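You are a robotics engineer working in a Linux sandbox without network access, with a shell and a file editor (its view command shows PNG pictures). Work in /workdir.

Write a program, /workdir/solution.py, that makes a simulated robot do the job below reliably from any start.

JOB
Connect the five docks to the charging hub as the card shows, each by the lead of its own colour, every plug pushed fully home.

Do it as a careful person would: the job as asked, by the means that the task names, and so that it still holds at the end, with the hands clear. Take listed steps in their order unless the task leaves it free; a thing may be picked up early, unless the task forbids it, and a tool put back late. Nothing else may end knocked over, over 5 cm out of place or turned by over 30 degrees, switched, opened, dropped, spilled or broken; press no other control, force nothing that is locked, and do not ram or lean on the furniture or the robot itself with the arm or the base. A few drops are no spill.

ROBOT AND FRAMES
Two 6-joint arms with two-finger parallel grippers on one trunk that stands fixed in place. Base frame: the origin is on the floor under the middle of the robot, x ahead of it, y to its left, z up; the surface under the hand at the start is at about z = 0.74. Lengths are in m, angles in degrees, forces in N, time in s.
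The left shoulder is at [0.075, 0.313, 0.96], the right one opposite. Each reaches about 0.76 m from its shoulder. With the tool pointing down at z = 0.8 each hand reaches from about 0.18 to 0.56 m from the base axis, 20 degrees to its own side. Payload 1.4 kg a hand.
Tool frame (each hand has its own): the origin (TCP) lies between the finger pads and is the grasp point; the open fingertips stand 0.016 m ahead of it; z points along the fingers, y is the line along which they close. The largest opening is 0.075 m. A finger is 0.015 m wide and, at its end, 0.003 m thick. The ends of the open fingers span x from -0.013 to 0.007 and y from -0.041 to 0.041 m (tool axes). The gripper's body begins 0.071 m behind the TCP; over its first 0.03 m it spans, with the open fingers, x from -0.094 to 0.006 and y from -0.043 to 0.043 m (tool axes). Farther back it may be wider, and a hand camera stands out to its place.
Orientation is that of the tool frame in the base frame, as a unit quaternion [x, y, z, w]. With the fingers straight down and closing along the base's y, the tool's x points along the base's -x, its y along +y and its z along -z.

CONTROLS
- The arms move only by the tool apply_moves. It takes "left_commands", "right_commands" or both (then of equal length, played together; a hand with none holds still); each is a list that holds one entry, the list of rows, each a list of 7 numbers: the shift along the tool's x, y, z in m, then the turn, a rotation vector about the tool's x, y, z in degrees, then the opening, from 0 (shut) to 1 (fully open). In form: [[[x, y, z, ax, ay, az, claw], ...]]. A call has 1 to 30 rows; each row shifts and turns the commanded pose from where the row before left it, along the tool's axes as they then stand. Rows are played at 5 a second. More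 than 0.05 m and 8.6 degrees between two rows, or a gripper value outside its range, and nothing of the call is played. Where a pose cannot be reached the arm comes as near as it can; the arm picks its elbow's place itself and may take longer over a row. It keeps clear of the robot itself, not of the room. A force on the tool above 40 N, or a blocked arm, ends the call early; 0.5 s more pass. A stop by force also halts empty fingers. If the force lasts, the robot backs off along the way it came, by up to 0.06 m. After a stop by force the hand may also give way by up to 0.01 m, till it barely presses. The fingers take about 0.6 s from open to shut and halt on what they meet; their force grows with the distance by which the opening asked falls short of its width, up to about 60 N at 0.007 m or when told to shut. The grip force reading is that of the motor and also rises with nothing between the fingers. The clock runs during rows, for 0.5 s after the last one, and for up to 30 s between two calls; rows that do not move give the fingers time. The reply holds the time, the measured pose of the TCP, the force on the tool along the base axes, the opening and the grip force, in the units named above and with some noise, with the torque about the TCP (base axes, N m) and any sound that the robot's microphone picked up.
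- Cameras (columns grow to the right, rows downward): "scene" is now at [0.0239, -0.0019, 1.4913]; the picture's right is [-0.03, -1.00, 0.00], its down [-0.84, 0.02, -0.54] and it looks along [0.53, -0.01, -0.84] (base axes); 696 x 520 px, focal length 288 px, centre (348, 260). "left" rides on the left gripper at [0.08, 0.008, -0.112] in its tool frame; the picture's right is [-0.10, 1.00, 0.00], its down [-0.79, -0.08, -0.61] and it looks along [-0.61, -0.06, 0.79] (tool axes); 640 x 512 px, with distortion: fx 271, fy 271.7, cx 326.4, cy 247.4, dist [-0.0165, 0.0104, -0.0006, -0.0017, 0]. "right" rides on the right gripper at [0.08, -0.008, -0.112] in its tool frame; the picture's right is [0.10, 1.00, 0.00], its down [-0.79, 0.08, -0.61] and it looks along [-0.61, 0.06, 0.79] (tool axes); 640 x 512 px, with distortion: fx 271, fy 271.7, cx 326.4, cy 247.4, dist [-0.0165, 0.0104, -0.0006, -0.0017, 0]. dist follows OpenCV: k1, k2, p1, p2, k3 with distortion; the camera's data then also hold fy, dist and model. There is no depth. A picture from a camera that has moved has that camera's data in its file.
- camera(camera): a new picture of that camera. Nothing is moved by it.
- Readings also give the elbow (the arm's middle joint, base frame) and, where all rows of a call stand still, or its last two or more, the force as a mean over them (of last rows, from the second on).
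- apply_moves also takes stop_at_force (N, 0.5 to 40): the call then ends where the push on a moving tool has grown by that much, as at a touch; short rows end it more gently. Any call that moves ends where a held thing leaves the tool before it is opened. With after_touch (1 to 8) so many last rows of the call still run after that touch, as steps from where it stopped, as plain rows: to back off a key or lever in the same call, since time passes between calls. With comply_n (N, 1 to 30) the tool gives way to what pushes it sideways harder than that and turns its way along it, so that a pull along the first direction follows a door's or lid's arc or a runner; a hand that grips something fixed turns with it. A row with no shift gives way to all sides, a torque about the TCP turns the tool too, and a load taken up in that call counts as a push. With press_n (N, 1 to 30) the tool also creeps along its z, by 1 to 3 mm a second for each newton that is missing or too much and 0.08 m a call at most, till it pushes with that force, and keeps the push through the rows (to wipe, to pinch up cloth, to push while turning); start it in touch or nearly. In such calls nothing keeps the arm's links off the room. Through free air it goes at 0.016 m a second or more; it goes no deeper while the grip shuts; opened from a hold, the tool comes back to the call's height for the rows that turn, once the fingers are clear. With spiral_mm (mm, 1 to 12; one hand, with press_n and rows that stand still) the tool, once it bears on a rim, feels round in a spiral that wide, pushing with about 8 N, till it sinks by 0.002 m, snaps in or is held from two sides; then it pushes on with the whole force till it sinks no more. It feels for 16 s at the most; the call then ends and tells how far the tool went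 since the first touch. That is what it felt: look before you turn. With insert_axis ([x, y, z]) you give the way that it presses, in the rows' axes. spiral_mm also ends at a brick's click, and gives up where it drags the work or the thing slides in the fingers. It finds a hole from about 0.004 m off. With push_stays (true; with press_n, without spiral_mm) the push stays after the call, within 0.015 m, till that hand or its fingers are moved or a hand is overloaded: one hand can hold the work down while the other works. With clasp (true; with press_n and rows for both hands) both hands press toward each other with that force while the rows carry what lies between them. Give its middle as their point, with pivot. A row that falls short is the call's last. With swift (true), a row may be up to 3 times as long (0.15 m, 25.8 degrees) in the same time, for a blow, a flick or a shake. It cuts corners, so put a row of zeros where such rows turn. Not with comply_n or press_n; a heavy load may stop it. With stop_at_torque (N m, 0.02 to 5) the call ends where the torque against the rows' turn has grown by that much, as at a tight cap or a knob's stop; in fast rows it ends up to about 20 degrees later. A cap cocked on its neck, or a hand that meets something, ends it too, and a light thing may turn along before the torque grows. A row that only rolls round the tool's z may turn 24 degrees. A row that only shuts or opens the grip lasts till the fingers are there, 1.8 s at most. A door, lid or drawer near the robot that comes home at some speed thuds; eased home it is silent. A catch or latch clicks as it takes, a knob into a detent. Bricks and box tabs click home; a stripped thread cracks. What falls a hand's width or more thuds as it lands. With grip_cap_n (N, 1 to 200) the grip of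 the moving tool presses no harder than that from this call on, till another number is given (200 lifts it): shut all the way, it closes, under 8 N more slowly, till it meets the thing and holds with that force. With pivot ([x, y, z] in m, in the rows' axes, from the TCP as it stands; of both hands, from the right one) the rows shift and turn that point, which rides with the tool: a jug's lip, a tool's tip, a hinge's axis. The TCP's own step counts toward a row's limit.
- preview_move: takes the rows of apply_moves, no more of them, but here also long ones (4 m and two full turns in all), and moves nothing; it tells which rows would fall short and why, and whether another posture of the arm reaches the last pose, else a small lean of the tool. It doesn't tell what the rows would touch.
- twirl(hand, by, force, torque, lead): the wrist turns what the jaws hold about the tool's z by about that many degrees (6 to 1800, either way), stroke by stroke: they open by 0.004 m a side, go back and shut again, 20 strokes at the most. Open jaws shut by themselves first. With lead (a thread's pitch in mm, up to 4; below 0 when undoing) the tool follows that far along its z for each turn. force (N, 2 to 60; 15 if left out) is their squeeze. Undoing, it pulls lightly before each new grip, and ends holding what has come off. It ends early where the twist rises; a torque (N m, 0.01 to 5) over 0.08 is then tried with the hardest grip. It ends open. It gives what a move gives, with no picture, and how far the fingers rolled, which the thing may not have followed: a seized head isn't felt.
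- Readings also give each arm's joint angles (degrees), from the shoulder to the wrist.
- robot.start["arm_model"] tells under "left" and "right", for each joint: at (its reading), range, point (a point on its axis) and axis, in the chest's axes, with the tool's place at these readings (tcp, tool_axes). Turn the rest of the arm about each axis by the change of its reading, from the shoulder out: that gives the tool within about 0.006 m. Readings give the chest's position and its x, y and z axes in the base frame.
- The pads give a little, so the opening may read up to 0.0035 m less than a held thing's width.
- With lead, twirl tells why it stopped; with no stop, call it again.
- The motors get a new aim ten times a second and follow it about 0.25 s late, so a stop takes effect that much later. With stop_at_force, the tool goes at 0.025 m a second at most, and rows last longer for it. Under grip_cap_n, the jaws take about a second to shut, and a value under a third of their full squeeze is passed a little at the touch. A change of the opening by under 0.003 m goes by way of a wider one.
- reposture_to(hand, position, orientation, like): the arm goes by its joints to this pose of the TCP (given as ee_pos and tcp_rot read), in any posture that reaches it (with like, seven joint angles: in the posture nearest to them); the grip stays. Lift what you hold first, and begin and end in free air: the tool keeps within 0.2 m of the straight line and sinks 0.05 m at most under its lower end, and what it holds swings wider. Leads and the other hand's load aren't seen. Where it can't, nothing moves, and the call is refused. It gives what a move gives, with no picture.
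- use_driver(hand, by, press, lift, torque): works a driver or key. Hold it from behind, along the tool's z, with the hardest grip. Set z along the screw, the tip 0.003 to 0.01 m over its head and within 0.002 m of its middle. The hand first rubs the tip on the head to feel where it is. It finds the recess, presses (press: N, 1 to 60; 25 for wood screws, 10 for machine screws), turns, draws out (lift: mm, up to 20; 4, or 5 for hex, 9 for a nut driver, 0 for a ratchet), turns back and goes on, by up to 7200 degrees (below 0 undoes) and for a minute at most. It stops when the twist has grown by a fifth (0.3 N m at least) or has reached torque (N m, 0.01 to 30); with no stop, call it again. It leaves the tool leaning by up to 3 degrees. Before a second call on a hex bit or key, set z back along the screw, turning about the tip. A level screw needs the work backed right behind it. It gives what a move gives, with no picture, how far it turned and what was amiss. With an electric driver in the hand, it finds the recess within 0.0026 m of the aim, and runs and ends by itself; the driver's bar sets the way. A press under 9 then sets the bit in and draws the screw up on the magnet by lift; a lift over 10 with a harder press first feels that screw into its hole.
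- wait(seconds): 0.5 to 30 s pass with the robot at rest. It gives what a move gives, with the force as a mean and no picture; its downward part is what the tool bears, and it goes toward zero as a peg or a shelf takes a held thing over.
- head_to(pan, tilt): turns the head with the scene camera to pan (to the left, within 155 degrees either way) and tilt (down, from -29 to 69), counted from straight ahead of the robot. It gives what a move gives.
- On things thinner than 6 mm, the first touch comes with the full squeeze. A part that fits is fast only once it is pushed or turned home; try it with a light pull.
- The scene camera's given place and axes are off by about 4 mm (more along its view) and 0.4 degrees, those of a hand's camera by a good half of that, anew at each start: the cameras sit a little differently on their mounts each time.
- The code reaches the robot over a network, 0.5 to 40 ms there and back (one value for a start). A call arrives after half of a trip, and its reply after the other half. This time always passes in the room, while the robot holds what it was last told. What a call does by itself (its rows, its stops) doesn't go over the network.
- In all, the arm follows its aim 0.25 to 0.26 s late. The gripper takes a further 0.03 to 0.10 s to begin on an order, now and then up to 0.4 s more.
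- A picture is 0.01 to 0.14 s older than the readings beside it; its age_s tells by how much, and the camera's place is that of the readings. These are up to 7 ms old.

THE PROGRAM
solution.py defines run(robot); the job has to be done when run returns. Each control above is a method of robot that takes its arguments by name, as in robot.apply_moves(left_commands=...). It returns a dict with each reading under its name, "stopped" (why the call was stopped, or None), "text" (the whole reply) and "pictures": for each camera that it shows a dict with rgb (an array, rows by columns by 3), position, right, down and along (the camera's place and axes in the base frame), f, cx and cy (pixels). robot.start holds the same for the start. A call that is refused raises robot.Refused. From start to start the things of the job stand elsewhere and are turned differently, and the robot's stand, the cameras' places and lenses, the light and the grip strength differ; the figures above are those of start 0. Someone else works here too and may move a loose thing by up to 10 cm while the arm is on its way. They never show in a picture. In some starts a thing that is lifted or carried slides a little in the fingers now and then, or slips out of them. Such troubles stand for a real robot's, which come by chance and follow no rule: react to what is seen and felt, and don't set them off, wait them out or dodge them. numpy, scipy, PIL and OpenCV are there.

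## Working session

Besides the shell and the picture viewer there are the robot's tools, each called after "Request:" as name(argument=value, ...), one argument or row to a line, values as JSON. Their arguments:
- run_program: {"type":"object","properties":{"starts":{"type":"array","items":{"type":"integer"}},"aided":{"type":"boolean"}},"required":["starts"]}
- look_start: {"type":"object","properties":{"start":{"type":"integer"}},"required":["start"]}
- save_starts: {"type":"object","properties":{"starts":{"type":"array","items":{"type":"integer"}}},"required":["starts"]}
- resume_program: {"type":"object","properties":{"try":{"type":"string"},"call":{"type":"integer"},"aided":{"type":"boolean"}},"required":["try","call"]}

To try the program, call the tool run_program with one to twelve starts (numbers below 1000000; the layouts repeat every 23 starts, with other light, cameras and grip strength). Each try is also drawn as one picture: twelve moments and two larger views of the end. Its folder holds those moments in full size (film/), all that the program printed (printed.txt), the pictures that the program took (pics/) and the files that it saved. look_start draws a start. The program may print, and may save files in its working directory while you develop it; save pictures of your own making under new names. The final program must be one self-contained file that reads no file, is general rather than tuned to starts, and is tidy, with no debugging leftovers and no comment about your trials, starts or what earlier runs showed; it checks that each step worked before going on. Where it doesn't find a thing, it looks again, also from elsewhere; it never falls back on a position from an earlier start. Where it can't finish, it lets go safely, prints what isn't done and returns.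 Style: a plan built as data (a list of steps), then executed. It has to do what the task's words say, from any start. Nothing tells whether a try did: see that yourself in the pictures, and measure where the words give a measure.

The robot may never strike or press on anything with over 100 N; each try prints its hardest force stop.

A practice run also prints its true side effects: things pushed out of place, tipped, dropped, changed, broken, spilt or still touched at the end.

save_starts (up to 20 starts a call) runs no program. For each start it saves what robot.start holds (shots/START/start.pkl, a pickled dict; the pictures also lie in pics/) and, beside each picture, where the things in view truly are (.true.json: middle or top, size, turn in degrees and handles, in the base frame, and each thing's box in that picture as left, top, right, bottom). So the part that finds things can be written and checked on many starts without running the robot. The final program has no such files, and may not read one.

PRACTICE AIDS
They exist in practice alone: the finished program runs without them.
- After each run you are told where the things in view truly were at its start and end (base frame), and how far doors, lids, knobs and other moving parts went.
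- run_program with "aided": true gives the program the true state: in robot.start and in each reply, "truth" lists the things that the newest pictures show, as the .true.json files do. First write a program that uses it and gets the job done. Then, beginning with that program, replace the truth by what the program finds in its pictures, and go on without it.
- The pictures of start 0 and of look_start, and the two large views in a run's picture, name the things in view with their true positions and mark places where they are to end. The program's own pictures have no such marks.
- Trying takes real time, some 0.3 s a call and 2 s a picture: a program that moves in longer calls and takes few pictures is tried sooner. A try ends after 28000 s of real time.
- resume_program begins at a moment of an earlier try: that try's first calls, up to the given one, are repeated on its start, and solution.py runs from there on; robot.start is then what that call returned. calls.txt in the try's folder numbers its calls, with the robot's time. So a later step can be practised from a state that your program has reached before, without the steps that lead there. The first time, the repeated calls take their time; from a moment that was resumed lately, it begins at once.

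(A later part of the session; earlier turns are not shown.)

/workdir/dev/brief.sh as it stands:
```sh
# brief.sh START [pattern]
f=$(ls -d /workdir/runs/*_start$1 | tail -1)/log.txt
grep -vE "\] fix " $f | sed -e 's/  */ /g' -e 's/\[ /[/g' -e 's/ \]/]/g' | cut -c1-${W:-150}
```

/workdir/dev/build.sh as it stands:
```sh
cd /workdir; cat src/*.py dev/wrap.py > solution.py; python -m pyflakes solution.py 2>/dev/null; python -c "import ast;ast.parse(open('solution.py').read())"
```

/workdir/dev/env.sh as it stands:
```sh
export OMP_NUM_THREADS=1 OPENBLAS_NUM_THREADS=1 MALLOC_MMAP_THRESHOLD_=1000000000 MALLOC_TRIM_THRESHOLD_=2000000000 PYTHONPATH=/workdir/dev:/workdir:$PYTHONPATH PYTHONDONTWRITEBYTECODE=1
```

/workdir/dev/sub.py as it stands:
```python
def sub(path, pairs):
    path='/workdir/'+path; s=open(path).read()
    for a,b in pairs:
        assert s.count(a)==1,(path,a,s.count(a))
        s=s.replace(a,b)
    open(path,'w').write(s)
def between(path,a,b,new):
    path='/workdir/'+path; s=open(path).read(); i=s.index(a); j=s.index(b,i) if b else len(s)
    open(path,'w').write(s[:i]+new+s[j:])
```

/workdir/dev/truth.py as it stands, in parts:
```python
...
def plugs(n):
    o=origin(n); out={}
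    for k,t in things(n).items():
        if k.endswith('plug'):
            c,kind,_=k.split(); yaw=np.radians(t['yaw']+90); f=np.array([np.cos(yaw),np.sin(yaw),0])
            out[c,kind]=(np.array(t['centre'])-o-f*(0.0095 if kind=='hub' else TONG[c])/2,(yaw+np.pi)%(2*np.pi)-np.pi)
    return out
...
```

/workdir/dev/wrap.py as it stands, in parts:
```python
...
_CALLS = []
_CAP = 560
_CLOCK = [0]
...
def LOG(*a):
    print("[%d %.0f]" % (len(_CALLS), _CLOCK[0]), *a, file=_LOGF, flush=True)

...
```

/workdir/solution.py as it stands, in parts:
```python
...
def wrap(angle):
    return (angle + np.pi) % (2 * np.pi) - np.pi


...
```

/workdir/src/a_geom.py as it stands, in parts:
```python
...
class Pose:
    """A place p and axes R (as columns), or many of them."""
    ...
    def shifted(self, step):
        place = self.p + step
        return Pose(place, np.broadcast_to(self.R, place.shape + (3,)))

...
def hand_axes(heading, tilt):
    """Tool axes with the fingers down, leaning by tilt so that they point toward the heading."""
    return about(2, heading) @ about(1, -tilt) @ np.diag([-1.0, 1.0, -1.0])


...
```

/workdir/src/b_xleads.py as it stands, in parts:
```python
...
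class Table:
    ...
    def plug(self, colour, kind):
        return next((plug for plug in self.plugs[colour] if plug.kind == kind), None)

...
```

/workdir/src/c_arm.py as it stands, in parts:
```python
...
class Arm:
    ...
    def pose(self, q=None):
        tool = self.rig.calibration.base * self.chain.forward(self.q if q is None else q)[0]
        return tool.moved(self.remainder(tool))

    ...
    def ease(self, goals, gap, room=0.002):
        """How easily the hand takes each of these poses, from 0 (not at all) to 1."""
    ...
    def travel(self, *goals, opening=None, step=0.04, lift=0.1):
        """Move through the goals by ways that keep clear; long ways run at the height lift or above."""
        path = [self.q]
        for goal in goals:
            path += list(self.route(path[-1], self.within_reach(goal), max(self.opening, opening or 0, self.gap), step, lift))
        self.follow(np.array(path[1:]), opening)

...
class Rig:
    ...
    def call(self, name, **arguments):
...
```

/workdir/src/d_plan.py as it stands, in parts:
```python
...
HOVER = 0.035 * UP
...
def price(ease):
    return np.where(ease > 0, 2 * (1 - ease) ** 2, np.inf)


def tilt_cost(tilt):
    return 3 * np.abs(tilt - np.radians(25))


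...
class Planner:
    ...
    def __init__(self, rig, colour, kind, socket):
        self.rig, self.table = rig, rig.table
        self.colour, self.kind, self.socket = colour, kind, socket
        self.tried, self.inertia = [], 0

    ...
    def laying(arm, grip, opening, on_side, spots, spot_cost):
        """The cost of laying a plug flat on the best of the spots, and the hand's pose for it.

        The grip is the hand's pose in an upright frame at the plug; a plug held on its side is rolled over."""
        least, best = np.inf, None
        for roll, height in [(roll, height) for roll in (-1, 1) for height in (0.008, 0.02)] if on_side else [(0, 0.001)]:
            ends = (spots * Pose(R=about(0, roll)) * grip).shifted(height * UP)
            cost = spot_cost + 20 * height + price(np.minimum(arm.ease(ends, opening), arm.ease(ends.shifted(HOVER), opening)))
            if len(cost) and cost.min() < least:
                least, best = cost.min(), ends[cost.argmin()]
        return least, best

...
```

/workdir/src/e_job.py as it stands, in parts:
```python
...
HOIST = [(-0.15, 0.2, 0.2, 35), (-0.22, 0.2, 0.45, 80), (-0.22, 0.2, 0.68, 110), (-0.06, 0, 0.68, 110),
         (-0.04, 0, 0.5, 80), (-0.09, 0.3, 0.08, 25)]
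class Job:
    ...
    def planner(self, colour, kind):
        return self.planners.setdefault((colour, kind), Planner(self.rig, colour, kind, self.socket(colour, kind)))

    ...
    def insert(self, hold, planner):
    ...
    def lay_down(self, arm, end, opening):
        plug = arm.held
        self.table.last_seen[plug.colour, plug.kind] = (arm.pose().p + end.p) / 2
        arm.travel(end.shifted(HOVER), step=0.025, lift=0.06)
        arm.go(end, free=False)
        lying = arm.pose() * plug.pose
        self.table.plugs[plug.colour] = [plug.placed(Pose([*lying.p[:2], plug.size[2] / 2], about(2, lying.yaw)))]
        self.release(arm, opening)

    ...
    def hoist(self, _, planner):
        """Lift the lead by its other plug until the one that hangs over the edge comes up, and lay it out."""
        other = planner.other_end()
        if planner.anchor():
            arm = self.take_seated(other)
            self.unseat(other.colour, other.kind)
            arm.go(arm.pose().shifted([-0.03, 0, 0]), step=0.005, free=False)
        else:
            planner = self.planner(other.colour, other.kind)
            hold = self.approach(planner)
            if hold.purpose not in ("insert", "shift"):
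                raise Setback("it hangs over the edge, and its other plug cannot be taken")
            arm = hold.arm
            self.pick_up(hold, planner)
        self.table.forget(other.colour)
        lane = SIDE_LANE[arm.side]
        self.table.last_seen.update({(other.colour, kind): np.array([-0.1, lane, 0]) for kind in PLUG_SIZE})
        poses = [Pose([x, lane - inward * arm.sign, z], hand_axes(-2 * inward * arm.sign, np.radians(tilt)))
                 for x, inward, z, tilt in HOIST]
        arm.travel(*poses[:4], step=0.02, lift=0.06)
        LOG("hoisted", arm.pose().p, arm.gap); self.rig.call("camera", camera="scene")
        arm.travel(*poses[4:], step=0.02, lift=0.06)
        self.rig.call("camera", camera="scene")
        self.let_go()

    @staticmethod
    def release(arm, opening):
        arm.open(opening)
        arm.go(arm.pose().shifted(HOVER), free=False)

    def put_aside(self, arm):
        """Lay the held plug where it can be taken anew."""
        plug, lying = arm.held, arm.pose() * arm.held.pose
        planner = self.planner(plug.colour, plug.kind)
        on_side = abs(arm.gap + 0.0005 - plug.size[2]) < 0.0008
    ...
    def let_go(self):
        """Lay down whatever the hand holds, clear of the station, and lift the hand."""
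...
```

```bash
cd /workdir && . dev/env.sh && mkdir -p old/v17 && cp src/*.py old/v17/ && cat > /tmp/ed.py <<'EOF'
import sys; sys.path.insert(0,'dev')
from sub import sub
sub('src/e_job.py',[
('''        poses = [Pose([x, lane - inward * arm.sign, z], hand_axes(-2 * inward * arm.sign, np.radians(tilt)))
                 for x, inward, z, tilt in HOIST]
        arm.travel(*poses[:4], step=0.02, lift=0.06)
        LOG("hoisted", arm.pose().p, arm.gap); self.rig.call("camera", camera="scene")
        arm.travel(*poses[4:], step=0.02, lift=0.06)
        self.rig.call("camera", camera="scene")
        self.let_go()
''','''        arm.travel(*[Pose([x, lane - inward * arm.sign, z], hand_axes(-2 * inward * arm.sign, np.radians(tilt)))
                     for x, inward, z, tilt in HOIST], step=0.02, lift=0.06)
        self.let_go()
'''),
('''        lying = arm.pose() * plug.pose
        self.table.plugs[plug.colour] =''','''        lying = arm.pose() * plug.pose
        self.planner(plug.colour, plug.kind).rolled += lying.R[2, 1]
        self.table.plugs[plug.colour] ='''),
])
sub('src/d_plan.py',[
('self.tried, self.inertia = [], 0','self.tried, self.inertia, self.rolled = [], 0, 0'),
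('''    @staticmethod
    def laying(arm, grip, opening, on_side, spots, spot_cost):''','''    def laying(self, arm, grip, opening, on_side, spots, spot_cost):'''),
('''        The grip is the hand's pose in an upright frame at the plug; a plug held on its side is rolled over."""''',
'''        The grip is the hand's pose in an upright frame at the plug. A plug held on its side is rolled over,
        and the other way round the next time, since a twisted cable may have rolled it back."""'''),
('''            cost = spot_cost + 20 * height + price(np.minimum(arm.ease(ends, opening), arm.ease(ends.shifted(HOVER), opening)))
''','''            cost = spot_cost + 20 * height + 2 * max(roll * self.rolled, 0) + arm.landing_cost(ends, opening)
'''),
])
EOF
python /tmp/ed.py; grep -n "ease(.*HOVER" src/*.py
```

```text
src/d_plan.py:77:        cost = price(np.minimum(arm.ease(poses, openings), arm.ease(poses.shifted(HOVER), openings)))
src/d_plan.py:214:            last_cost = price(np.minimum(arm.ease(last, 0), arm.ease(last.shifted(HOVER), 0)))
```

```bash
cd /workdir && . dev/env.sh && cat > /tmp/ed.py <<'EOF'
import sys; sys.path.insert(0,'dev')
from sub import sub
sub('src/d_plan.py',[
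('arm.landing_cost(ends, opening)','landing_cost(arm, ends, opening)'),
('cost = price(np.minimum(arm.ease(poses, openings), arm.ease(poses.shifted(HOVER), openings)))','cost = landing_cost(arm, poses, openings)'),
('last_cost = price(np.minimum(arm.ease(last, 0), arm.ease(last.shifted(HOVER), 0)))','last_cost = landing_cost(arm, last, 0)'),
('''def tilt_cost(tilt):''','''def landing_cost(arm, poses, gap):
    """The cost of hovering over each of these poses and going down on it."""
    return price(np.minimum(arm.ease(poses, gap), arm.ease(poses.shifted(HOVER), gap)))


def tilt_cost(tilt):'''),
])
sub('dev/wrap.py',[('_CAP = 560','_CAP = 1800')])
EOF
python /tmp/ed.py; sh dev/build.sh; tail -3 solution.py | cut -c1-100
```

```text
             card=t.card.place, purpose=h.purpose, cost=h.cost, pose=h.pose and (h.pose.p, h.pose.R)
    return h
Planner.choose = _choose2
```

Request:
run_program(
  starts=[200,201,202,203,204,205,206,207,208,209,210,211],
)

```text
start 200: the program ran to its end; ended at 389 s after 209 calls; force stops 0; side effects: none; picture: runs/022_start200/film.png
truly, at the start (base frame, m): blue charging lead middle [0.486, 0.456, 0.742]; blue hub plug middle [0.435, 0.356, 0.746], turned 175.0 degrees; blue dock plug middle [0.519, 0.349, 0.746], turned 175.0 degrees; red charging lead middle [0.623, 0.446, 0.742]; yellow charging lead middle [0.397, 0.279, 0.742]; yellow hub plug middle [0.329, 0.19, 0.746], turned 165.0 degrees; yellow dock plug middle [0.41, 0.167, 0.746], turned 165.0 degrees; green charging lead middle [0.331, -0.432, 0.742]; green hub plug middle [0.337, -0.32, 0.746], turned -25.0 degrees; green dock plug middle [0.414, -0.355, 0.746], turned -25.0 degrees; orange charging lead middle [0.567, -0.48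, 0.742]; orange hub plug middle [0.53, -0.374, 0.746], turned -3.0 degrees; orange dock plug middle [0.614, -0.38, 0.746], turned -3.0 degrees; cordless pepper mill middle [0.559, 0.152, 0.862], turned -90.0 degrees; cordless salt mill middle [0.559, 0.232, 0.862], turned -90.0 degrees; cordless milk whisk middle [0.559, 0.072, 0.872], turned -90.0 degrees
truly, at the end (base frame, m): blue charging lead middle [0.377, 0.099, 0.751]; blue hub plug middle [0.47, -0.038, 0.77], turned -91.0 degrees; blue dock plug middle [0.469, 0.232, 0.77], turned -89.0 degrees; red charging lead middle [0.369, 0.096, 0.751]; red hub plug middle [0.47, -0.006, 0.77], turned -90.0 degrees; red dock plug middle [0.469, 0.152, 0.77], turned -90.0 degrees; yellow charging lead middle [0.364, -0.017, 0.748]; yellow hub plug middle [0.47, -0.102, 0.77], turned -90.0 degrees; yellow dock plug middle [0.471, 0.072, 0.77], turned -90.0 degrees; green charging lead middle [0.374, -0.196, 0.748]; green hub plug middle [0.47, -0.134, 0.77], turned -89.0 degrees; green dock plug middle [0.471, -0.292, 0.77], turned -90.0 degrees; orange charging lead middle [0.369, -0.164, 0.751]; orange hub plug middle [0.47, -0.07, 0.77], turned -89.0 degrees; orange dock plug middle [0.469, -0.212, 0.77], turned -89.0 degrees; cordless wine opener middle [0.559, -0.292, 0.875], turned -90.0 degrees
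Not connected: nothing

start 201: the program ran to its end; ended at 503 s after 282 calls; force stops 0; side effects: none; picture: runs/022_start201/film.png
truly, at the start (base frame, m): blue charging lead middle [0.415, 0.256, 0.743]; blue hub plug middle [0.324, 0.169, 0.746], turned 174.0 degrees; blue dock plug middle [0.407, 0.162, 0.746], turned 174.0 degrees; red charging lead middle [0.675, 0.321, 0.742]; red hub plug middle [0.587, 0.251, 0.746], turned 150.0 degrees; red dock plug middle [0.661, 0.211, 0.746], turned 150.0 degrees; yellow charging lead middle [0.374, 0.364, 0.742]; yellow hub plug middle [0.312, 0.271, 0.746], turned 169.0 degrees; yellow dock plug middle [0.395, 0.254, 0.746], turned 169.0 degrees; green charging lead middle [0.444, -0.578, 0.742]; green hub plug middle [0.409, -0.471, 0.746], turned -3.0 degrees; green dock plug middle [0.492, -0.476, 0.746], turned -3.0 degrees; orange charging lead middle [0.56, -0.531, 0.743]; orange hub plug middle [0.513, -0.418, 0.746], turned -13.0 degrees; orange dock plug middle [0.594, -0.438, 0.746], turned -13.0 degrees; cordless salt mill middle [0.559, 0.182, 0.862], turned -90.0 degrees
truly, at the end (base frame, m): blue charging lead middle [0.377, 0.062, 0.748]; blue hub plug middle [0.47, -0.088, 0.77], turned -92.0 degrees; blue dock plug middle [0.469, 0.181, 0.77], turned -89.0 degrees; red charging lead middle [0.369, 0.055, 0.75]; red hub plug middle [0.47, -0.056, 0.77], turned -90.0 degrees; red dock plug middle [0.469, 0.102, 0.77], turned -92.0 degrees; yellow charging lead middle [0.363, -0.058, 0.753]; yellow hub plug middle [0.47, -0.152, 0.77], turned -91.0 degrees; yellow dock plug middle [0.471, 0.022, 0.77], turned -90.0 degrees; green charging lead middle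 [0.37, -0.254, 0.749]; green hub plug middle [0.47, -0.185, 0.77], turned -89.0 degrees; green dock plug middle [0.471, -0.342, 0.77], turned -90.0 degrees; orange charging lead middle [0.372, -0.233, 0.751]; orange hub plug middle [0.47, -0.121, 0.77], turned -88.0 degrees; orange dock plug middle [0.469, -0.262, 0.77], turned -90.0 degrees; cordless wine opener middle [0.559, -0.342, 0.875], turned -90.0 degrees
Not connected: nothing

start 202: the program ran to its end; ended at 508 s after 275 calls; force stops 0; side effects: none; picture: runs/022_start202/film.png
truly, at the start (base frame, m): blue charging lead middle [0.502, 0.327, 0.742]; blue hub plug middle [0.447, 0.229, 0.746], turned 172.0 degrees; blue dock plug middle [0.53, 0.219, 0.746], turned 172.0 degrees; red charging lead middle [0.654, 0.33, 0.742]; red hub plug middle [0.615, 0.225, 0.746], turned -179.0 degrees; red dock plug middle [0.699, 0.229, 0.746], turned -179.0 degrees; yellow charging lead middle [0.406, 0.172, 0.743]; yellow hub plug middle [0.366, 0.091, 0.746], turned 149.0 degrees; yellow dock plug middle [0.438, 0.047, 0.746], turned 149.0 degrees; green charging lead middle [0.421, -0.561, 0.742]; green hub plug middle [0.4, -0.45, 0.746], turned -11.0 degrees; green dock plug middle [0.482, -0.467, 0.746], turned -11.0 degrees; orange charging lead middle [0.612, -0.618, 0.742]; orange hub plug middle [0.544, -0.528, 0.746], turned 15.0 degrees; cordless flashlight middle [0.559, -0.312, 0.854], turned -90.0 degrees; cordless milk whisk middle [0.559, -0.028, 0.872], turned -90.0 degrees
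truly, at the end (base frame, m): blue charging lead middle [0.374, -0.012, 0.75]; blue hub plug middle [0.47, -0.138, 0.77], turned -91.0 degrees; blue dock plug middle [0.469, 0.132, 0.77], turned -90.0 degrees; red charging lead middle [0.369, 0.006, 0.749]; red hub plug middle [0.47, -0.106, 0.77], turned -90.0 degrees; red dock plug middle [0.469, 0.052, 0.77], turned -90.0 degrees; yellow charging lead middle [0.374, -0.151, 0.749]; yellow hub plug middle [0.47, -0.202, 0.77], turned -91.0 degrees; yellow dock plug middle [0.471, -0.028, 0.77], turned -90.0 degrees; green charging lead middle [0.369, -0.28, 0.749]; green hub plug middle [0.47, -0.17, 0.77], turned -90.0 degrees; green dock plug middle [0.471, -0.392, 0.77], turned -90.0 degrees; orange charging lead middle [0.368, -0.279, 0.75]; orange hub plug middle [0.47, -0.234, 0.77], turned -89.0 degrees; orange dock plug middle [0.469, -0.312, 0.77], turned -90.0 degrees; cordless wine opener middle [0.559, -0.392, 0.875], turned -90.0 degrees
Not connected: nothing

start 203: the program ran to its end; ended at 484 s after 262 calls; force stops 0; side effects: none; picture: runs/022_start203/film.png
truly, at the start (base frame, m): blue charging lead middle [0.505, 0.463, 0.742]; blue hub plug middle [0.439, 0.372, 0.746], turned 166.0 degrees; blue dock plug middle [0.521, 0.353, 0.746], turned 166.0 degrees; red charging lead middle [0.699, 0.424, 0.742]; yellow charging lead middle [0.374, 0.408, 0.744]; yellow hub plug middle [0.385, 0.338, 0.746], turned 163.0 degrees; yellow dock plug middle [0.466, 0.313, 0.746], turned 163.0 degrees; green charging lead middle [0.35, -0.448, 0.742]; green hub plug middle [0.371, -0.337, 0.746], turned -33.0 degrees; green dock plug middle [0.442, -0.383,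 0.746], turned -33.0 degrees; orange charging lead middle [0.559, -0.517, 0.742]; orange hub plug middle [0.545, -0.406, 0.746], turned -15.0 degrees; orange dock plug middle [0.626, -0.429, 0.746], turned -15.0 degrees; cordless salt mill middle [0.559, 0.232, 0.862], turned -90.0 degrees; cordless pepper mill middle [0.559, 0.152, 0.862], turned -90.0 degrees; cordless milk whisk middle [0.559, 0.072, 0.872], turned -90.0 degrees
truly, at the end (base frame, m): blue charging lead middle [0.379, 0.086, 0.749]; blue hub plug middle [0.47, -0.037, 0.77], turned -93.0 degrees; blue dock plug middle [0.469, 0.232, 0.77], turned -89.0 degrees; red charging lead middle [0.371, 0.111, 0.749]; red hub plug middle [0.47, -0.006, 0.77], turned -91.0 degrees; red dock plug middle [0.469, 0.152, 0.77], turned -91.0 degrees; yellow charging lead middle [0.384, -0.055, 0.75]; yellow hub plug middle [0.47, -0.102, 0.77], turned -91.0 degrees; yellow dock plug middle [0.471, 0.072, 0.77], turned -90.0 degrees; green charging lead middle [0.371, -0.207, 0.749]; green hub plug middle [0.47, -0.134, 0.77], turned -89.0 degrees; green dock plug middle [0.471, -0.292, 0.77], turned -90.0 degrees; orange charging lead middle [0.371, -0.176, 0.75]; orange hub plug middle [0.47, -0.071, 0.77], turned -87.0 degrees; orange dock plug middle [0.469, -0.212, 0.77], turned -90.0 degrees; cordless wine opener middle [0.559, -0.292, 0.875], turned -90.0 degrees
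Not connected: nothing

start 204: the program ran to its end; ended at 560 s after 303 calls; force stops 0; side effects: none; picture: runs/022_start204/film.png
truly, at the start (base frame, m): blue charging lead middle [0.471, 0.548, 0.742]; blue hub plug middle [0.434, 0.442, 0.746], turned -177.0 degrees; blue dock plug middle [0.518, 0.447, 0.746], turned -177.0 degrees; red charging lead middle [0.616, 0.55, 0.742]; red hub plug middle [0.567, 0.449, 0.746], turned 176.0 degrees; red dock plug middle [0.651, 0.445, 0.746], turned 176.0 degrees; yellow charging lead middle [0.371, 0.438, 0.742]; yellow hub plug middle [0.331, 0.336, 0.746], turned 177.0 degrees; yellow dock plug middle [0.415, 0.332, 0.746], turned 177.0 degrees; green charging lead middle [0.316, -0.353, 0.742]; green hub plug middle [0.327, -0.241, 0.746], turned -28.0 degrees; green dock plug middle [0.401, -0.28, 0.746], turned -28.0 degrees; orange charging lead middle [0.715, -0.259, 0.742]; orange hub plug middle [0.643, -0.173, 0.746], turned 18.0 degrees; orange dock plug middle [0.724, -0.148, 0.746], turned 18.0 degrees; cordless flashlight middle [0.559, -0.112, 0.854], turned -90.0 degrees
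truly, at the end (base frame, m): blue charging lead middle [0.383, 0.195, 0.749]; blue hub plug middle [0.47, 0.062, 0.77], turned -91.0 degrees; blue dock plug middle [0.469, 0.332, 0.77], turned -89.0 degrees; red charging lead middle [0.364, 0.186, 0.749]; red hub plug middle [0.47, 0.094, 0.77], turned -90.0 degrees; red dock plug middle [0.469, 0.252, 0.77], turned -90.0 degrees; yellow charging lead middle [0.366, 0.076, 0.748]; yellow hub plug middle [0.47, -0.002, 0.77], turned -92.0 degrees; yellow dock plug middle [0.471, 0.172, 0.77], turned -90.0 degrees; green charging lead middle [0.365, -0.113, 0.748]; green hub plug middle [0.47, -0.034, 0.77], turned -90.0 degrees; green dock plug middle [0.471, -0.192, 0.77], turned -90.0 degrees; orange charging lead middle [0.366, -0.067, 0.75]; orange hub plug middle [0.47, 0.03, 0.77], turned -90.0 degrees; orange dock plug middle [0.469, -0.113, 0.77], turned -87.0 degrees; cordless salt mill middle [0.559, 0.332, 0.862], turned -90.0 degrees
Not connected: nothing

start 205: the program ran to its end; ended at 454 s after 255 calls; force stops 0; side effects: none; picture: runs/022_start205/film.png
truly, at the start (base frame, m): blue charging lead middle [0.499, 0.463, 0.742]; blue hub plug middle [0.45, 0.362, 0.746], turned 176.0 degrees; blue dock plug middle [0.534, 0.357, 0.746], turned 176.0 degrees; red charging lead middle [0.652, 0.465, 0.742]; red hub plug middle [0.588, 0.373, 0.746], turned 167.0 degrees; red dock plug middle [0.67, 0.356, 0.746], turned 167.0 degrees; yellow charging lead middle [0.391, 0.389, 0.744]; yellow hub plug middle [0.391, 0.32, 0.746], turned 152.0 degrees; yellow dock plug middle [0.465, 0.28, 0.746], turned 152.0 degrees; green charging lead middle [0.421, -0.405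, 0.742]; green hub plug middle [0.343, -0.324, 0.746], turned 22.0 degrees; green dock plug middle [0.421, -0.292, 0.746], turned 22.0 degrees; orange charging lead middle [0.626, -0.476, 0.742]; orange hub plug middle [0.57, -0.379, 0.746], turned 8.0 degrees; orange dock plug middle [0.653, -0.368, 0.746], turned 8.0 degrees; cordless flashlight middle [0.559, -0.212, 0.854], turned -90.0 degrees
truly, at the end (base frame, m): blue charging lead middle [0.38, 0.085, 0.749]; blue hub plug middle [0.47, -0.038, 0.77], turned -90.0 degrees; blue dock plug middle [0.469, 0.232, 0.77], turned -89.0 degrees; red charging lead middle [0.371, 0.111, 0.749]; red hub plug middle [0.47, -0.005, 0.77], turned -94.0 degrees; red dock plug middle [0.469, 0.152, 0.77], turned -90.0 degrees; yellow charging lead middle [0.383, -0.063, 0.75]; yellow hub plug middle [0.47, -0.101, 0.77], turned -93.0 degrees; yellow dock plug middle [0.471, 0.072, 0.77], turned -90.0 degrees; green charging lead middle [0.371, -0.211, 0.749]; green hub plug middle [0.47, -0.135, 0.77], turned -88.0 degrees; green dock plug middle [0.471, -0.292, 0.77], turned -90.0 degrees; orange charging lead middle [0.371, -0.178, 0.75]; orange hub plug middle [0.47, -0.07, 0.77], turned -90.0 degrees; orange dock plug middle [0.469, -0.212, 0.77], turned -90.0 degrees; cordless wine opener middle [0.559, -0.292, 0.875], turned -90.0 degrees
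Not connected: nothing

start 206: the program ran to its end; ended at 464 s after 245 calls; force stops 0; side effects: none; picture: runs/022_start206/film.png
truly, at the start (base frame, m): blue charging lead middle [0.488, 0.536, 0.742]; blue hub plug middle [0.431, 0.439, 0.746], turned 171.0 degrees; blue dock plug middle [0.514, 0.428, 0.746], turned 171.0 degrees; red charging lead middle [0.716, 0.413, 0.742]; red hub plug middle [0.687, 0.304, 0.746], turned -173.0 degrees; red dock plug middle [0.77, 0.316, 0.746], turned -173.0 degrees; yellow charging lead middle [0.365, 0.387, 0.742]; yellow hub plug middle [0.316, 0.293, 0.746], turned 167.0 degrees; yellow dock plug middle [0.397, 0.274, 0.746], turned 167.0 degrees; green charging lead middle [0.421, -0.295, 0.743]; green hub plug middle [0.337, -0.174, 0.746], turned 14.0 degrees; green dock plug middle [0.419, -0.153, 0.746], turned 14.0 degrees; orange charging lead middle [0.491, -0.382, 0.742]; orange hub plug middle [0.461, -0.274, 0.746], turned -6.0 degrees; orange dock plug middle [0.545, -0.285, 0.746], turned -6.0 degrees; cordless pepper mill middle [0.559, 0.252, 0.862], turned -90.0 degrees
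truly, at the end (base frame, m): blue charging lead middle [0.377, 0.192, 0.749]; blue hub plug middle [0.47, 0.062, 0.77], turned -93.0 degrees; blue dock plug middle [0.469, 0.332, 0.77], turned -89.0 degrees; red charging lead middle [0.367, 0.203, 0.751]; red hub plug middle [0.47, 0.094, 0.77], turned -91.0 degrees; red dock plug middle [0.469, 0.252, 0.77], turned -90.0 degrees; yellow charging lead middle [0.366, 0.071, 0.748]; yellow hub plug middle [0.47, -0.002, 0.77], turned -90.0 degrees; yellow dock plug middle [0.471, 0.172, 0.77], turned -91.0 degrees; green charging lead middle [0.338, -0.134, 0.749]; green hub plug middle [0.47, -0.034, 0.77], turned -89.0 degrees; green dock plug middle [0.471, -0.192, 0.77], turned -90.0 degrees; orange charging lead middle [0.37, -0.102, 0.755]; orange hub plug middle [0.47, 0.029, 0.77], turned -89.0 degrees; orange dock plug middle [0.469, -0.112, 0.77], turned -90.0 degrees; cordless salt mill middle [0.559, 0.332, 0.862], turned -90.0 degrees
Not connected: nothing

start 207: the program ran to its end; ended at 503 s after 273 calls; force stops 0; side effects: none; picture: runs/022_start207/film.png
truly, at the start (base frame, m): blue charging lead middle [0.569, 0.474, 0.742]; blue hub plug middle [0.534, 0.368, 0.746], turned -176.0 degrees; red charging lead middle [0.706, 0.411, 0.742]; red hub plug middle [0.686, 0.301, 0.746], turned -168.0 degrees; red dock plug middle [0.768, 0.32, 0.746], turned -168.0 degrees; yellow charging lead middle [0.383, 0.367, 0.742]; yellow hub plug middle [0.337, 0.265, 0.746], turned 178.0 degrees; yellow dock plug middle [0.421, 0.261, 0.746], turned 178.0 degrees; green charging lead middle [0.426, -0.399, 0.742]; green hub plug middle [0.343, -0.323, 0.746],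 turned 25.0 degrees; green dock plug middle [0.419, -0.287, 0.746], turned 25.0 degrees; orange charging lead middle [0.597, -0.426, 0.742]; orange hub plug middle [0.536, -0.332, 0.746], turned 11.0 degrees; orange dock plug middle [0.618, -0.316, 0.746], turned 11.0 degrees; cordless flashlight middle [0.559, -0.162, 0.854], turned -90.0 degrees; cordless pepper mill middle [0.559, 0.202, 0.862], turned -90.0 degrees
truly, at the end (base frame, m): blue charging lead middle [0.366, 0.154, 0.751]; blue hub plug middle [0.47, 0.012, 0.77], turned -91.0 degrees; blue dock plug middle [0.469, 0.282, 0.77], turned -88.0 degrees; red charging lead middle [0.348, 0.18, 0.749]; red hub plug middle [0.47, 0.045, 0.77], turned -93.0 degrees; red dock plug middle [0.469, 0.202, 0.77], turned -91.0 degrees; yellow charging lead middle [0.364, 0.032, 0.748]; yellow hub plug middle [0.47, -0.052, 0.77], turned -89.0 degrees; yellow dock plug middle [0.471, 0.122, 0.77], turned -89.0 degrees; green charging lead middle [0.374, -0.145, 0.748]; green hub plug middle [0.47, -0.084, 0.77], turned -90.0 degrees; green dock plug middle [0.471, -0.242, 0.77], turned -90.0 degrees; orange charging lead middle [0.369, -0.114, 0.751]; orange hub plug middle [0.47, -0.02, 0.77], turned -89.0 degrees; orange dock plug middle [0.469, -0.162, 0.77], turned -90.0 degrees; cordless salt mill middle [0.559, 0.282, 0.862], turned -90.0 degrees
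Not connected: nothing

start 208: the program ran to its end; ended at 429 s after 233 calls; force stops 0; side effects: none; picture: runs/022_start208/film.png
truly, at the start (base frame, m): blue charging lead middle [0.413, 0.331, 0.743]; blue hub plug middle [0.363, 0.23, 0.746], turned 175.0 degrees; blue dock plug middle [0.447, 0.224, 0.746], turned 175.0 degrees; red charging lead middle [0.635, 0.433, 0.742]; red hub plug middle [0.619, 0.322, 0.746], turned -166.0 degrees; red dock plug middle [0.701, 0.344, 0.746], turned -166.0 degrees; yellow charging lead middle [0.366, 0.325, 0.742]; yellow hub plug middle [0.319, 0.222, 0.746], turned 178.0 degrees; yellow dock plug middle [0.403, 0.224, 0.746], turned 171.0 degrees; green charging lead middle [0.444, -0.52, 0.742]; green hub plug middle [0.396, -0.418, 0.746], turned 3.0 degrees; green dock plug middle [0.48, -0.413, 0.746], turned 3.0 degrees; orange charging lead middle [0.607, -0.445, 0.742]; orange hub plug middle [0.632, -0.336, 0.746], turned -35.0 degrees; orange dock plug middle [0.7, -0.385, 0.746], turned -35.0 degrees; cordless wine opener middle [0.559, -0.292, 0.875], turned -90.0 degrees
truly, at the end (base frame, m): blue charging lead middle [0.378, 0.07, 0.753]; blue hub plug middle [0.47, -0.037, 0.77], turned -92.0 degrees; blue dock plug middle [0.469, 0.232, 0.77], turned -89.0 degrees; red charging lead middle [0.369, 0.101, 0.75]; red hub plug middle [0.47, -0.006, 0.77], turned -90.0 degrees; red dock plug middle [0.469, 0.152, 0.77], turned -90.0 degrees; yellow charging lead middle [0.384, -0.011, 0.75]; yellow hub plug middle [0.47, -0.102, 0.77], turned -90.0 degrees; yellow dock plug middle [0.471, 0.072, 0.77], turned -89.0 degrees; green charging lead middle [0.369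, -0.203, 0.749]; green hub plug middle [0.47, -0.134, 0.77], turned -89.0 degrees; green dock plug middle [0.471, -0.292, 0.77], turned -90.0 degrees; orange charging lead middle [0.369, -0.178, 0.75]; orange hub plug middle [0.47, -0.07, 0.77], turned -89.0 degrees; orange dock plug middle [0.469, -0.212, 0.77], turned -90.0 degrees; cordless wine opener middle [0.559, -0.292, 0.875], turned -90.0 degrees
Not connected: nothing

start 209: the program ran to its end; ended at 535 s after 280 calls; force stops 0; side effects: none; picture: runs/022_start209/film.png
truly, at the start (base frame, m): blue charging lead middle [0.551, 0.352, 0.742]; blue hub plug middle [0.506, 0.249, 0.746], turned 178.0 degrees; blue dock plug middle [0.59, 0.248, 0.746], turned 178.0 degrees; red charging lead middle [0.754, 0.26, 0.742]; red hub plug middle [0.704, 0.159, 0.746], turned 176.0 degrees; yellow charging lead middle [0.415, 0.387, 0.742]; yellow hub plug middle [0.385, 0.279, 0.746], turned -174.0 degrees; yellow dock plug middle [0.468, 0.289, 0.746], turned -174.0 degrees; green charging lead middle [0.461, -0.502, 0.742]; green hub plug middle [0.385, -0.419, 0.746], turned 20.0 degrees; green dock plug middle [0.464, -0.39, 0.746], turned 20.0 degrees; orange charging lead middle [0.662, -0.578, 0.742]; orange hub plug middle [0.583, -0.498, 0.746], turned 23.0 degrees; cordless flashlight middle [0.609, -0.262, 0.854], turned -90.0 degrees; cordless milk whisk middle [0.609, 0.022, 0.872], turned -90.0 degrees; cordless wine opener middle [0.609, -0.342, 0.875], turned -90.0 degrees
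truly, at the end (base frame, m): blue charging lead middle [0.433, 0.041, 0.749]; blue hub plug middle [0.52, -0.088, 0.77], turned -92.0 degrees; blue dock plug middle [0.519, 0.182, 0.77], turned -90.0 degrees; red charging lead middle [0.416, 0.048, 0.751]; red hub plug middle [0.52, -0.056, 0.77], turned -90.0 degrees; red dock plug middle [0.519, 0.102, 0.77], turned -90.0 degrees; yellow charging lead middle [0.417, -0.072, 0.748]; yellow hub plug middle [0.52, -0.152, 0.77], turned -90.0 degrees; yellow dock plug middle [0.521, 0.022, 0.77], turned -90.0 degrees; green charging lead middle [0.416, -0.26, 0.748]; green hub plug middle [0.52, -0.184, 0.77], turned -90.0 degrees; green dock plug middle [0.521, -0.342, 0.77], turned -91.0 degrees; orange charging lead middle [0.417, -0.205, 0.75]; orange hub plug middle [0.52, -0.12, 0.77], turned -89.0 degrees; orange dock plug middle [0.519, -0.262, 0.77], turned -90.0 degrees; cordless wine opener middle [0.609, -0.342, 0.875], turned -90.0 degrees
Not connected: nothing

start 210: the program ran to its end; ended at 420 s after 230 calls; force stops 0; side effects: none; picture: runs/022_start210/film.png
truly, at the start (base frame, m): blue charging lead middle [0.515, 0.425, 0.742]; blue hub plug middle [0.448, 0.335, 0.746], turned 165.0 degrees; blue dock plug middle [0.53, 0.315, 0.746], turned 165.0 degrees; red charging lead middle [0.664, 0.389, 0.742]; red hub plug middle [0.593, 0.302, 0.746], turned 163.0 degrees; red dock plug middle [0.674, 0.279, 0.746], turned 163.0 degrees; yellow charging lead middle [0.346, 0.42, 0.742]; yellow hub plug middle [0.308, 0.314, 0.746], turned -178.0 degrees; yellow dock plug middle [0.392, 0.317, 0.746], turned -178.0 degrees; green charging lead middle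 [0.332, -0.489, 0.742]; green hub plug middle [0.333, -0.377, 0.746], turned -23.0 degrees; green dock plug middle [0.411, -0.409, 0.746], turned -23.0 degrees; orange charging lead middle [0.536, -0.497, 0.742]; orange hub plug middle [0.549, -0.386, 0.746], turned -29.0 degrees; orange dock plug middle [0.622, -0.427, 0.746], turned -29.0 degrees; cordless flashlight middle [0.559, -0.212, 0.854], turned -90.0 degrees
truly, at the end (base frame, m): blue charging lead middle [0.39, 0.095, 0.749]; blue hub plug middle [0.47, -0.038, 0.77], turned -91.0 degrees; blue dock plug middle [0.469, 0.232, 0.77], turned -89.0 degrees; red charging lead middle [0.365, 0.109, 0.752]; red hub plug middle [0.47, -0.005, 0.77], turned -93.0 degrees; red dock plug middle [0.469, 0.152, 0.77], turned -89.0 degrees; yellow charging lead middle [0.366, -0.019, 0.748]; yellow hub plug middle [0.47, -0.102, 0.77], turned -91.0 degrees; yellow dock plug middle [0.471, 0.072, 0.77], turned -90.0 degrees; green charging lead middle [0.371, -0.208, 0.749]; green hub plug middle [0.47, -0.134, 0.77], turned -89.0 degrees; green dock plug middle [0.471, -0.292, 0.77], turned -90.0 degrees; orange charging lead middle [0.37, -0.172, 0.75]; orange hub plug middle [0.47, -0.07, 0.77], turned -89.0 degrees; orange dock plug middle [0.469, -0.212, 0.77], turned -89.0 degrees; cordless wine opener middle [0.559, -0.292, 0.875], turned -90.0 degrees
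Not connected: nothing

start 211: the program ran to its end; ended at 736 s after 372 calls; force stops 0; side effects: none; picture: runs/022_start211/film.png
truly, at the start (base frame, m): blue charging lead middle [0.401, 0.316, 0.746]; blue hub plug middle [0.333, 0.194, 0.746], turned -158.0 degrees; blue dock plug middle [0.41, 0.227, 0.746], turned -158.0 degrees; red charging lead middle [0.72, 0.4, 0.742]; red hub plug middle [0.695, 0.291, 0.746], turned -171.0 degrees; yellow charging lead middle [0.392, 0.361, 0.742]; yellow hub plug middle [0.367, 0.252, 0.746], turned -171.0 degrees; yellow dock plug middle [0.45, 0.265, 0.746], turned -171.0 degrees; green charging lead middle [0.421, -0.483, 0.742]; green hub plug middle [0.361, -0.388, 0.746], turned 10.0 degrees; green dock plug middle [0.444, -0.373, 0.746], turned 10.0 degrees; orange charging lead middle [0.579, -0.509, 0.742]; orange hub plug middle [0.549, -0.401, 0.746], turned -6.0 degrees; orange dock plug middle [0.633, -0.411, 0.746], turned -6.0 degrees; cordless pepper mill middle [0.559, 0.152, 0.862], turned -90.0 degrees; cordless salt mill middle [0.559, 0.232, 0.862], turned -90.0 degrees
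truly, at the end (base frame, m): blue charging lead middle [0.369, 0.107, 0.75]; blue hub plug middle [0.47, -0.038, 0.77], turned -89.0 degrees; blue dock plug middle [0.469, 0.232, 0.77], turned -89.0 degrees; red charging lead middle [0.382, 0.132, 0.75]; red hub plug middle [0.47, -0.006, 0.77], turned -90.0 degrees; red dock plug middle [0.469, 0.152, 0.77], turned -90.0 degrees; yellow charging lead middle [0.37, 0.012, 0.751]; yellow hub plug middle [0.47, -0.102, 0.77], turned -91.0 degrees; yellow dock plug middle [0.471, 0.072, 0.77], turned -90.0 degrees; green charging lead middle [0.375, -0.197, 0.748]; green hub plug middle [0.47, -0.134, 0.77], turned -89.0 degrees; green dock plug middle [0.47, -0.292, 0.77], turned -91.0 degrees; orange charging lead middle [0.369, -0.162, 0.75]; orange hub plug middle [0.47, -0.07, 0.77], turned -89.0 degrees; orange dock plug middle [0.469, -0.212, 0.77], turned -89.0 degrees; cordless wine opener middle [0.559, -0.292, 0.875], turned -90.0 degrees
Not connected: nothing
```

```bash
cd /workdir && ls runs/022_start202 runs/022_start202/pics | head -30 && cat dev/show.py && W=200 sh dev/brief.sh 202 | head -20
```

```text
runs/022_start202:
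calls.pkl
calls.txt
film
film.png
log.txt
pics
printed.txt
solution.py
tables.pkl
views.pkl

runs/022_start202/pics:
000_left.json
000_left.png
000_right.json
000_right.png
000_scene.json
000_scene.png
004_scene.json
004_scene.png
007_right.json
007_right.png
008_right.json
008_right.png
011_right.json
011_right.png
014_right.json
014_right.png
018_left.json
# show.py scale cols crop run:call ... (nearest picture at or before the call; scene pics with s)
from lib import load_calls
C={}
import sys,glob,os,cv2,numpy as np
sc,cols,crop=float(sys.argv[1]),int(sys.argv[2]),sys.argv[3]; ims=[]
for a in sys.argv[4:]:
    if ':' in a: r,a=a.split(':'); run=sorted(glob.glob(f'/workdir/runs/*_start{r}'))[-1] if '_' not in r else glob.glob(f'/workdir/runs/{r}*')[0]
    if a.startswith('f'): f=sorted(glob.glob(run+'/film/*.png'))[int(a[1:])]
    else:
        P=[f for n,f in sorted((int(os.path.basename(f).split('_')[0]),f) for f in glob.glob(run+'/pics/*.png')) if n]
        if run not in C: C[run]=[i+1 for i,c in enumerate(load_calls(run)[1]) if c[2].get('pictures')]
        k=max(i for i,n in enumerate(C[run]) if n<=int(a)); f=P[k]; a=str(C[run][k])
    im=cv2.imread(f)
    if 'scene' not in f and 'film' not in f: im=im[::-1,::-1]
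    if crop!='-': x0,y0,x1,y1=map(int,crop.split(',')); im=im[y0:y1,x0:x1]
    im=np.ascontiguousarray(cv2.resize(im,None,fx=sc,fy=sc,interpolation=cv2.INTER_CUBIC if sc>1 else cv2.INTER_AREA))
    cv2.putText(im,run.split('start')[1]+':'+a+' '+os.path.basename(f)[:-4].split('_')[1],(3,14),0,0.5,(255,0,255),1); ims.append(im)
h=max(i.shape[0] for i in ims); w=max(i.shape[1] for i in ims)
ims=[cv2.copyMakeBorder(i,0,h-i.shape[0],0,w-i.shape[1],0) for i in ims]
while len(ims)%cols: ims.append(np.zeros_like(ims[0]))
cv2.imwrite('/workdir/dev/v.png',np.vstack([np.hstack(ims[i:i+cols]) for i in range(0,len(ims),cols)]))
[9 16] seen 4 od92(137,-348,z6,a105) oh92(56,-369,z6,a106) gd88(-8,-310,z6,a78)
[11 21] seen 3 oh92(65,-364,z6,a104) od92(137,-348,z6,a105) gh88(-82,-285,z6,a79) gd88(-8,-310,z6,a78)
[17 35] seen 1 bd93(52,403,z5,a-97) rh93(135,410,z5,a-89) rd92(218,413,z6,a-90) oh92(65,-364,z6,a104) od92(137,-348,z6,a105) gh88(-82,-285,z6,a79) gd88(-8,-310,z6,a78)
[19 40] seen 0 bh94(-32,404,z6,a-97) bd93(52,403,z5,a-97) rh93(135,410,z5,a-89) rd92(218,413,z6,a-90) yh90(-112,266,z6,a-121) yd90(-40,222,z6,a-121) oh92(65,-364,z6,a104) od92(137,-348,z6,a105) gh88(-
[21 49] hover shift yh95(-111,265,z6,a-121) yd91(-40,222,z5,a-122) [-5.7014 -0.3692 -0.6817]
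[21 49] HOLD yellow hub shift left cost 3.0 [-0.1046 0.2764 0.0184] tilt 30 heading -121 [-0.0794 0.1344 0.0194]
[22 52] close [-0. 0.9 -0.9]
[23 54] down 0.004 [-0.6 0.6 -1.4] [0.3, 1.0, 6.2]
[24 55] took gap 16.9 [-0.4093 0.6508 -1.4447] height -0.4 plug z 5.6
[32 74] hover insert yh94(-71,130,z6,a-61) yd87(-41,221,z7,a-121) [-2.1325 -2.4943 -0.4122]
[34 78] hover insert yh94(-71,129,z6,a-63) yd87(-41,222,z7,a-121) [-0.0173 -0.9002 -1.6451]
[34 78] HOLD yellow hub insert right cost 0.4 [-0.0767 0.1405 0.0185] tilt 25 heading -63 None
[35 82] close [0.7 0.1 0.9]
[36 83] down 0.004 [0. 0.4 -1.1] [-0.2, 1.4, 5.3]
[37 85] took gap 16.7 [-0.6383 0.655 -1.0702] height -0.1 plug z 5.9
[39 86] held 0 fit 0.82 [-1.1 -0.2 -0.3] [0.2 0.7 -0.1] front 6.3 rear z -5.7 | free 0.81 [-0.8 -0.2 -0.4]
[39 86] vias False 1
[41 90] held 0 fit 0.66 [-0.3 0.1 0.6] [-0.3 -1.3 -0.6] front 6.7 rear z -6.0 | free 0.67 [-1.5 0.1 1.3]
[44 94] close [-0.9 0.7 -0.9]
[45 98] heard: snap
```

View /workdir/runs/022_start202/film.png

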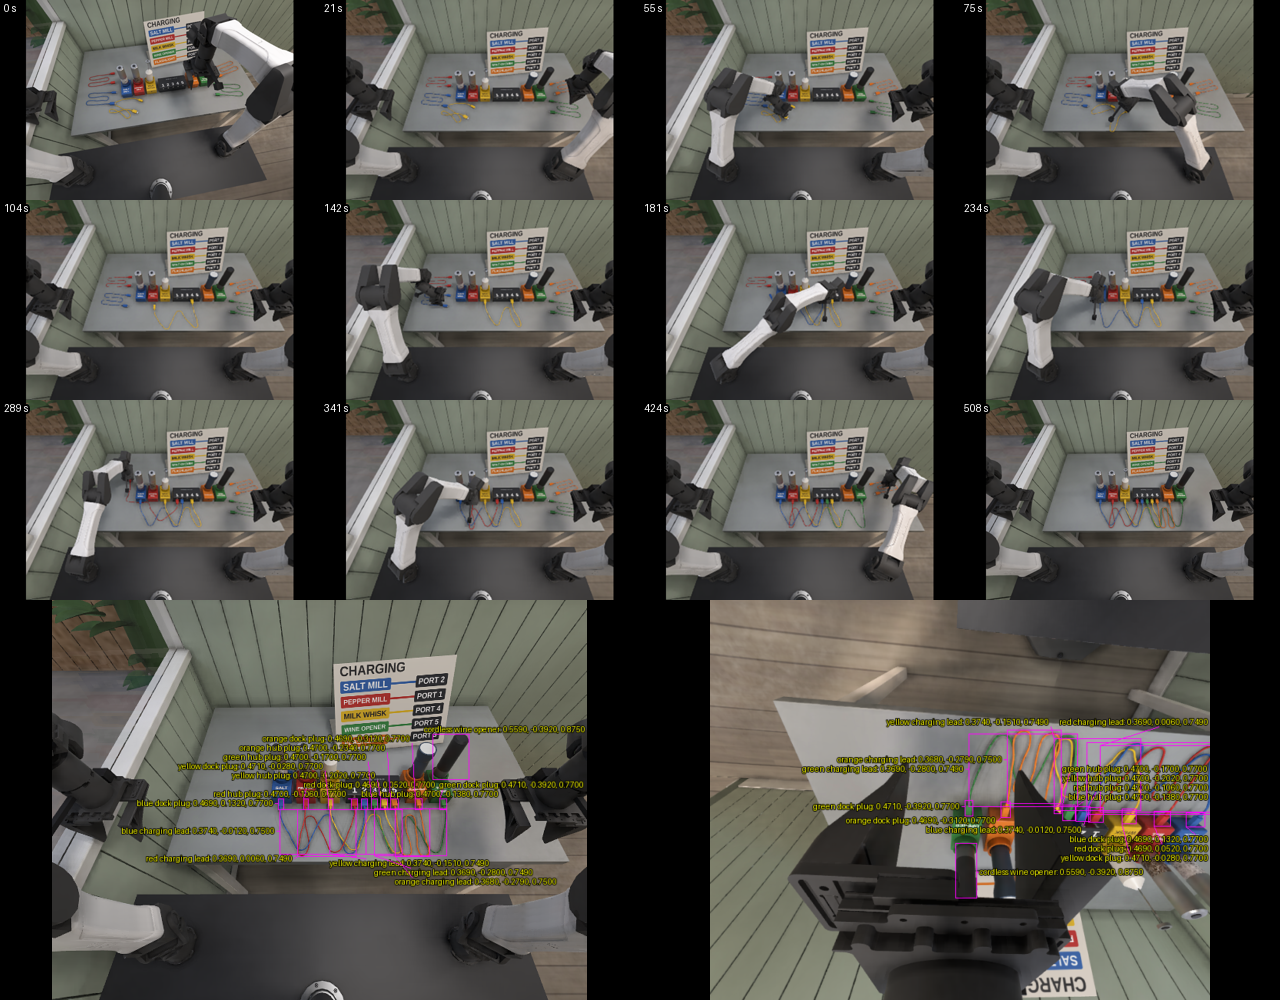

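```bash
cd /workdir/dev && . ./env.sh && cat vw.py lib.py | head -70; ls ../shots | wc -l; ls ../shots | tr '\n' ' '; ls *.py
```

```text
# helpers: a recorded hand view with its refined camera
from g1 import *
def views(run):
    f=open(run+'/views.pkl','rb'); D=[]
    while True:
        try: D.append(pickle.load(f))
        except EOFError: break
    return D
_C={}
def rundir(s): return sorted(glob.glob('/workdir/runs/*_start%s'%s))[-1]
def raw(run,call):
    if run not in _C:
        calls=load_calls(run)[1]; P=[f for n,f in sorted((int(os.path.basename(f).split('_')[0]),f) for f in glob.glob(run+'/pics/*.png')) if n]
        idx=[i+1 for i,c in enumerate(calls) if c[2].get('pictures')]; _C[run]=(calls,dict(zip(idx,P)))
    calls,files=_C[run]; pic=dict(next(iter(calls[call-1][2]['pictures'].values()))); pic['rgb']=cv2.imread(files[call])[...,::-1].copy(); return pic
def view_of(run,d):
    v=View(raw(run,d['call'])); v.camera=Pose(*d['camera']); v.tool=Pose(*d['tool']); v.blocked=gripper_mask(v,Pose(*d['mount']),d['gap'],4); return v
def view(s,call):
    run=rundir(s); return view_of(run,[d for d in views(run) if d['call']<=call][-1])
import pickle, numpy as np, json, cv2
np.set_printoptions(linewidth=220, suppress=True, precision=4)
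def load_calls(run):
    f=open(run+'/calls.pkl','rb'); start=pickle.load(f); out=[]
    while True:
        try: out.append(pickle.load(f))
        except EOFError: break
    return start,out
def load_pic(path):
    d=json.load(open(path[:-4]+'.json')); d['rgb']=cv2.imread(path)[...,::-1].copy(); return d

import glob, os
class Replay:
    """Returns the recorded replies in order, whatever is asked."""
    class Refused(Exception): pass
    class End(BaseException): pass
    def __init__(s, run, upto=None):
        s.start, s.calls = load_calls(run); s.i = 0; s.upto = upto
        s.files = [f for f in sorted(glob.glob(run+'/pics/*.png'), key=lambda f:int(os.path.basename(f).split('_')[0])) if not os.path.basename(f).startswith('000_')]
        s.k = 0; s.last_file = None
        if 'truth' in s.start: s.truth = {t['name']: t for t in s.start['truth']}
    def __getattr__(s, name):
        if name.startswith('_') or name == 'truth': raise AttributeError(name)
        def f(**kw):
            if s.i >= len(s.calls) or (s.upto and s.i >= s.upto): raise Replay.End()
            n, _, r = s.calls[s.i]; s.i += 1
            if n != name: print('replay differs at', s.i, n, name); raise Replay.End()
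            r = dict(r); r['pictures'] = {k: dict(p) for k, p in r['pictures'].items()}
            for k, p in r['pictures'].items():
                s.last_file = s.files[s.k]; s.k += 1
                p['rgb'] = cv2.imread(s.last_file)[..., ::-1].copy()
            if r.get('truth'): s.truth = {t['name']: t for t in r['truth']}
            return r
        return f
23
0 1 10 11 12 13 14 15 16 17 18 19 2 20 21 22 3 4 5 6 7 8 9 a1.py
a2.py
aims.py
base.py
body.py
c1.py
creep.py
dry.py
exp1.py
exp2.py
exp3.py
exp4.py
exp5.py
exp6.py
fake.py
fit1.py
fit2.py
fit3.py
fit4.py
fol.py
fric.py
fric2.py
g1.py
g2.py
g3.py
g4.py
kin.py
lib.py
mont.py
pp.py
pushes.py
r0.py
r1.py
r2.py
r3.py
r4.py
rep.py
sets.py
sheet.py
show.py
story.py
sub.py
t1.py
t2.py
t3.py
t4.py
t5.py
t6.py
t7.py
t8.py
tb.py
truth.py
u1.py
u2.py
u3.py
u4.py
u5.py
u6.py
u7.py
vis.py
vw.py
w1.py
w2.py
w3.py
wrap.py
```

```bash
cd /workdir/dev && . ./env.sh && python - <<'EOF'
import cv2,numpy as np
im=cv2.imread('../runs/022_start202/pics/004_scene.png')
cv2.imwrite('v.png',cv2.resize(im[50:230,340:560],None,fx=5,fy=5,interpolation=cv2.INTER_CUBIC))
EOF
```

```text
(no output)
```

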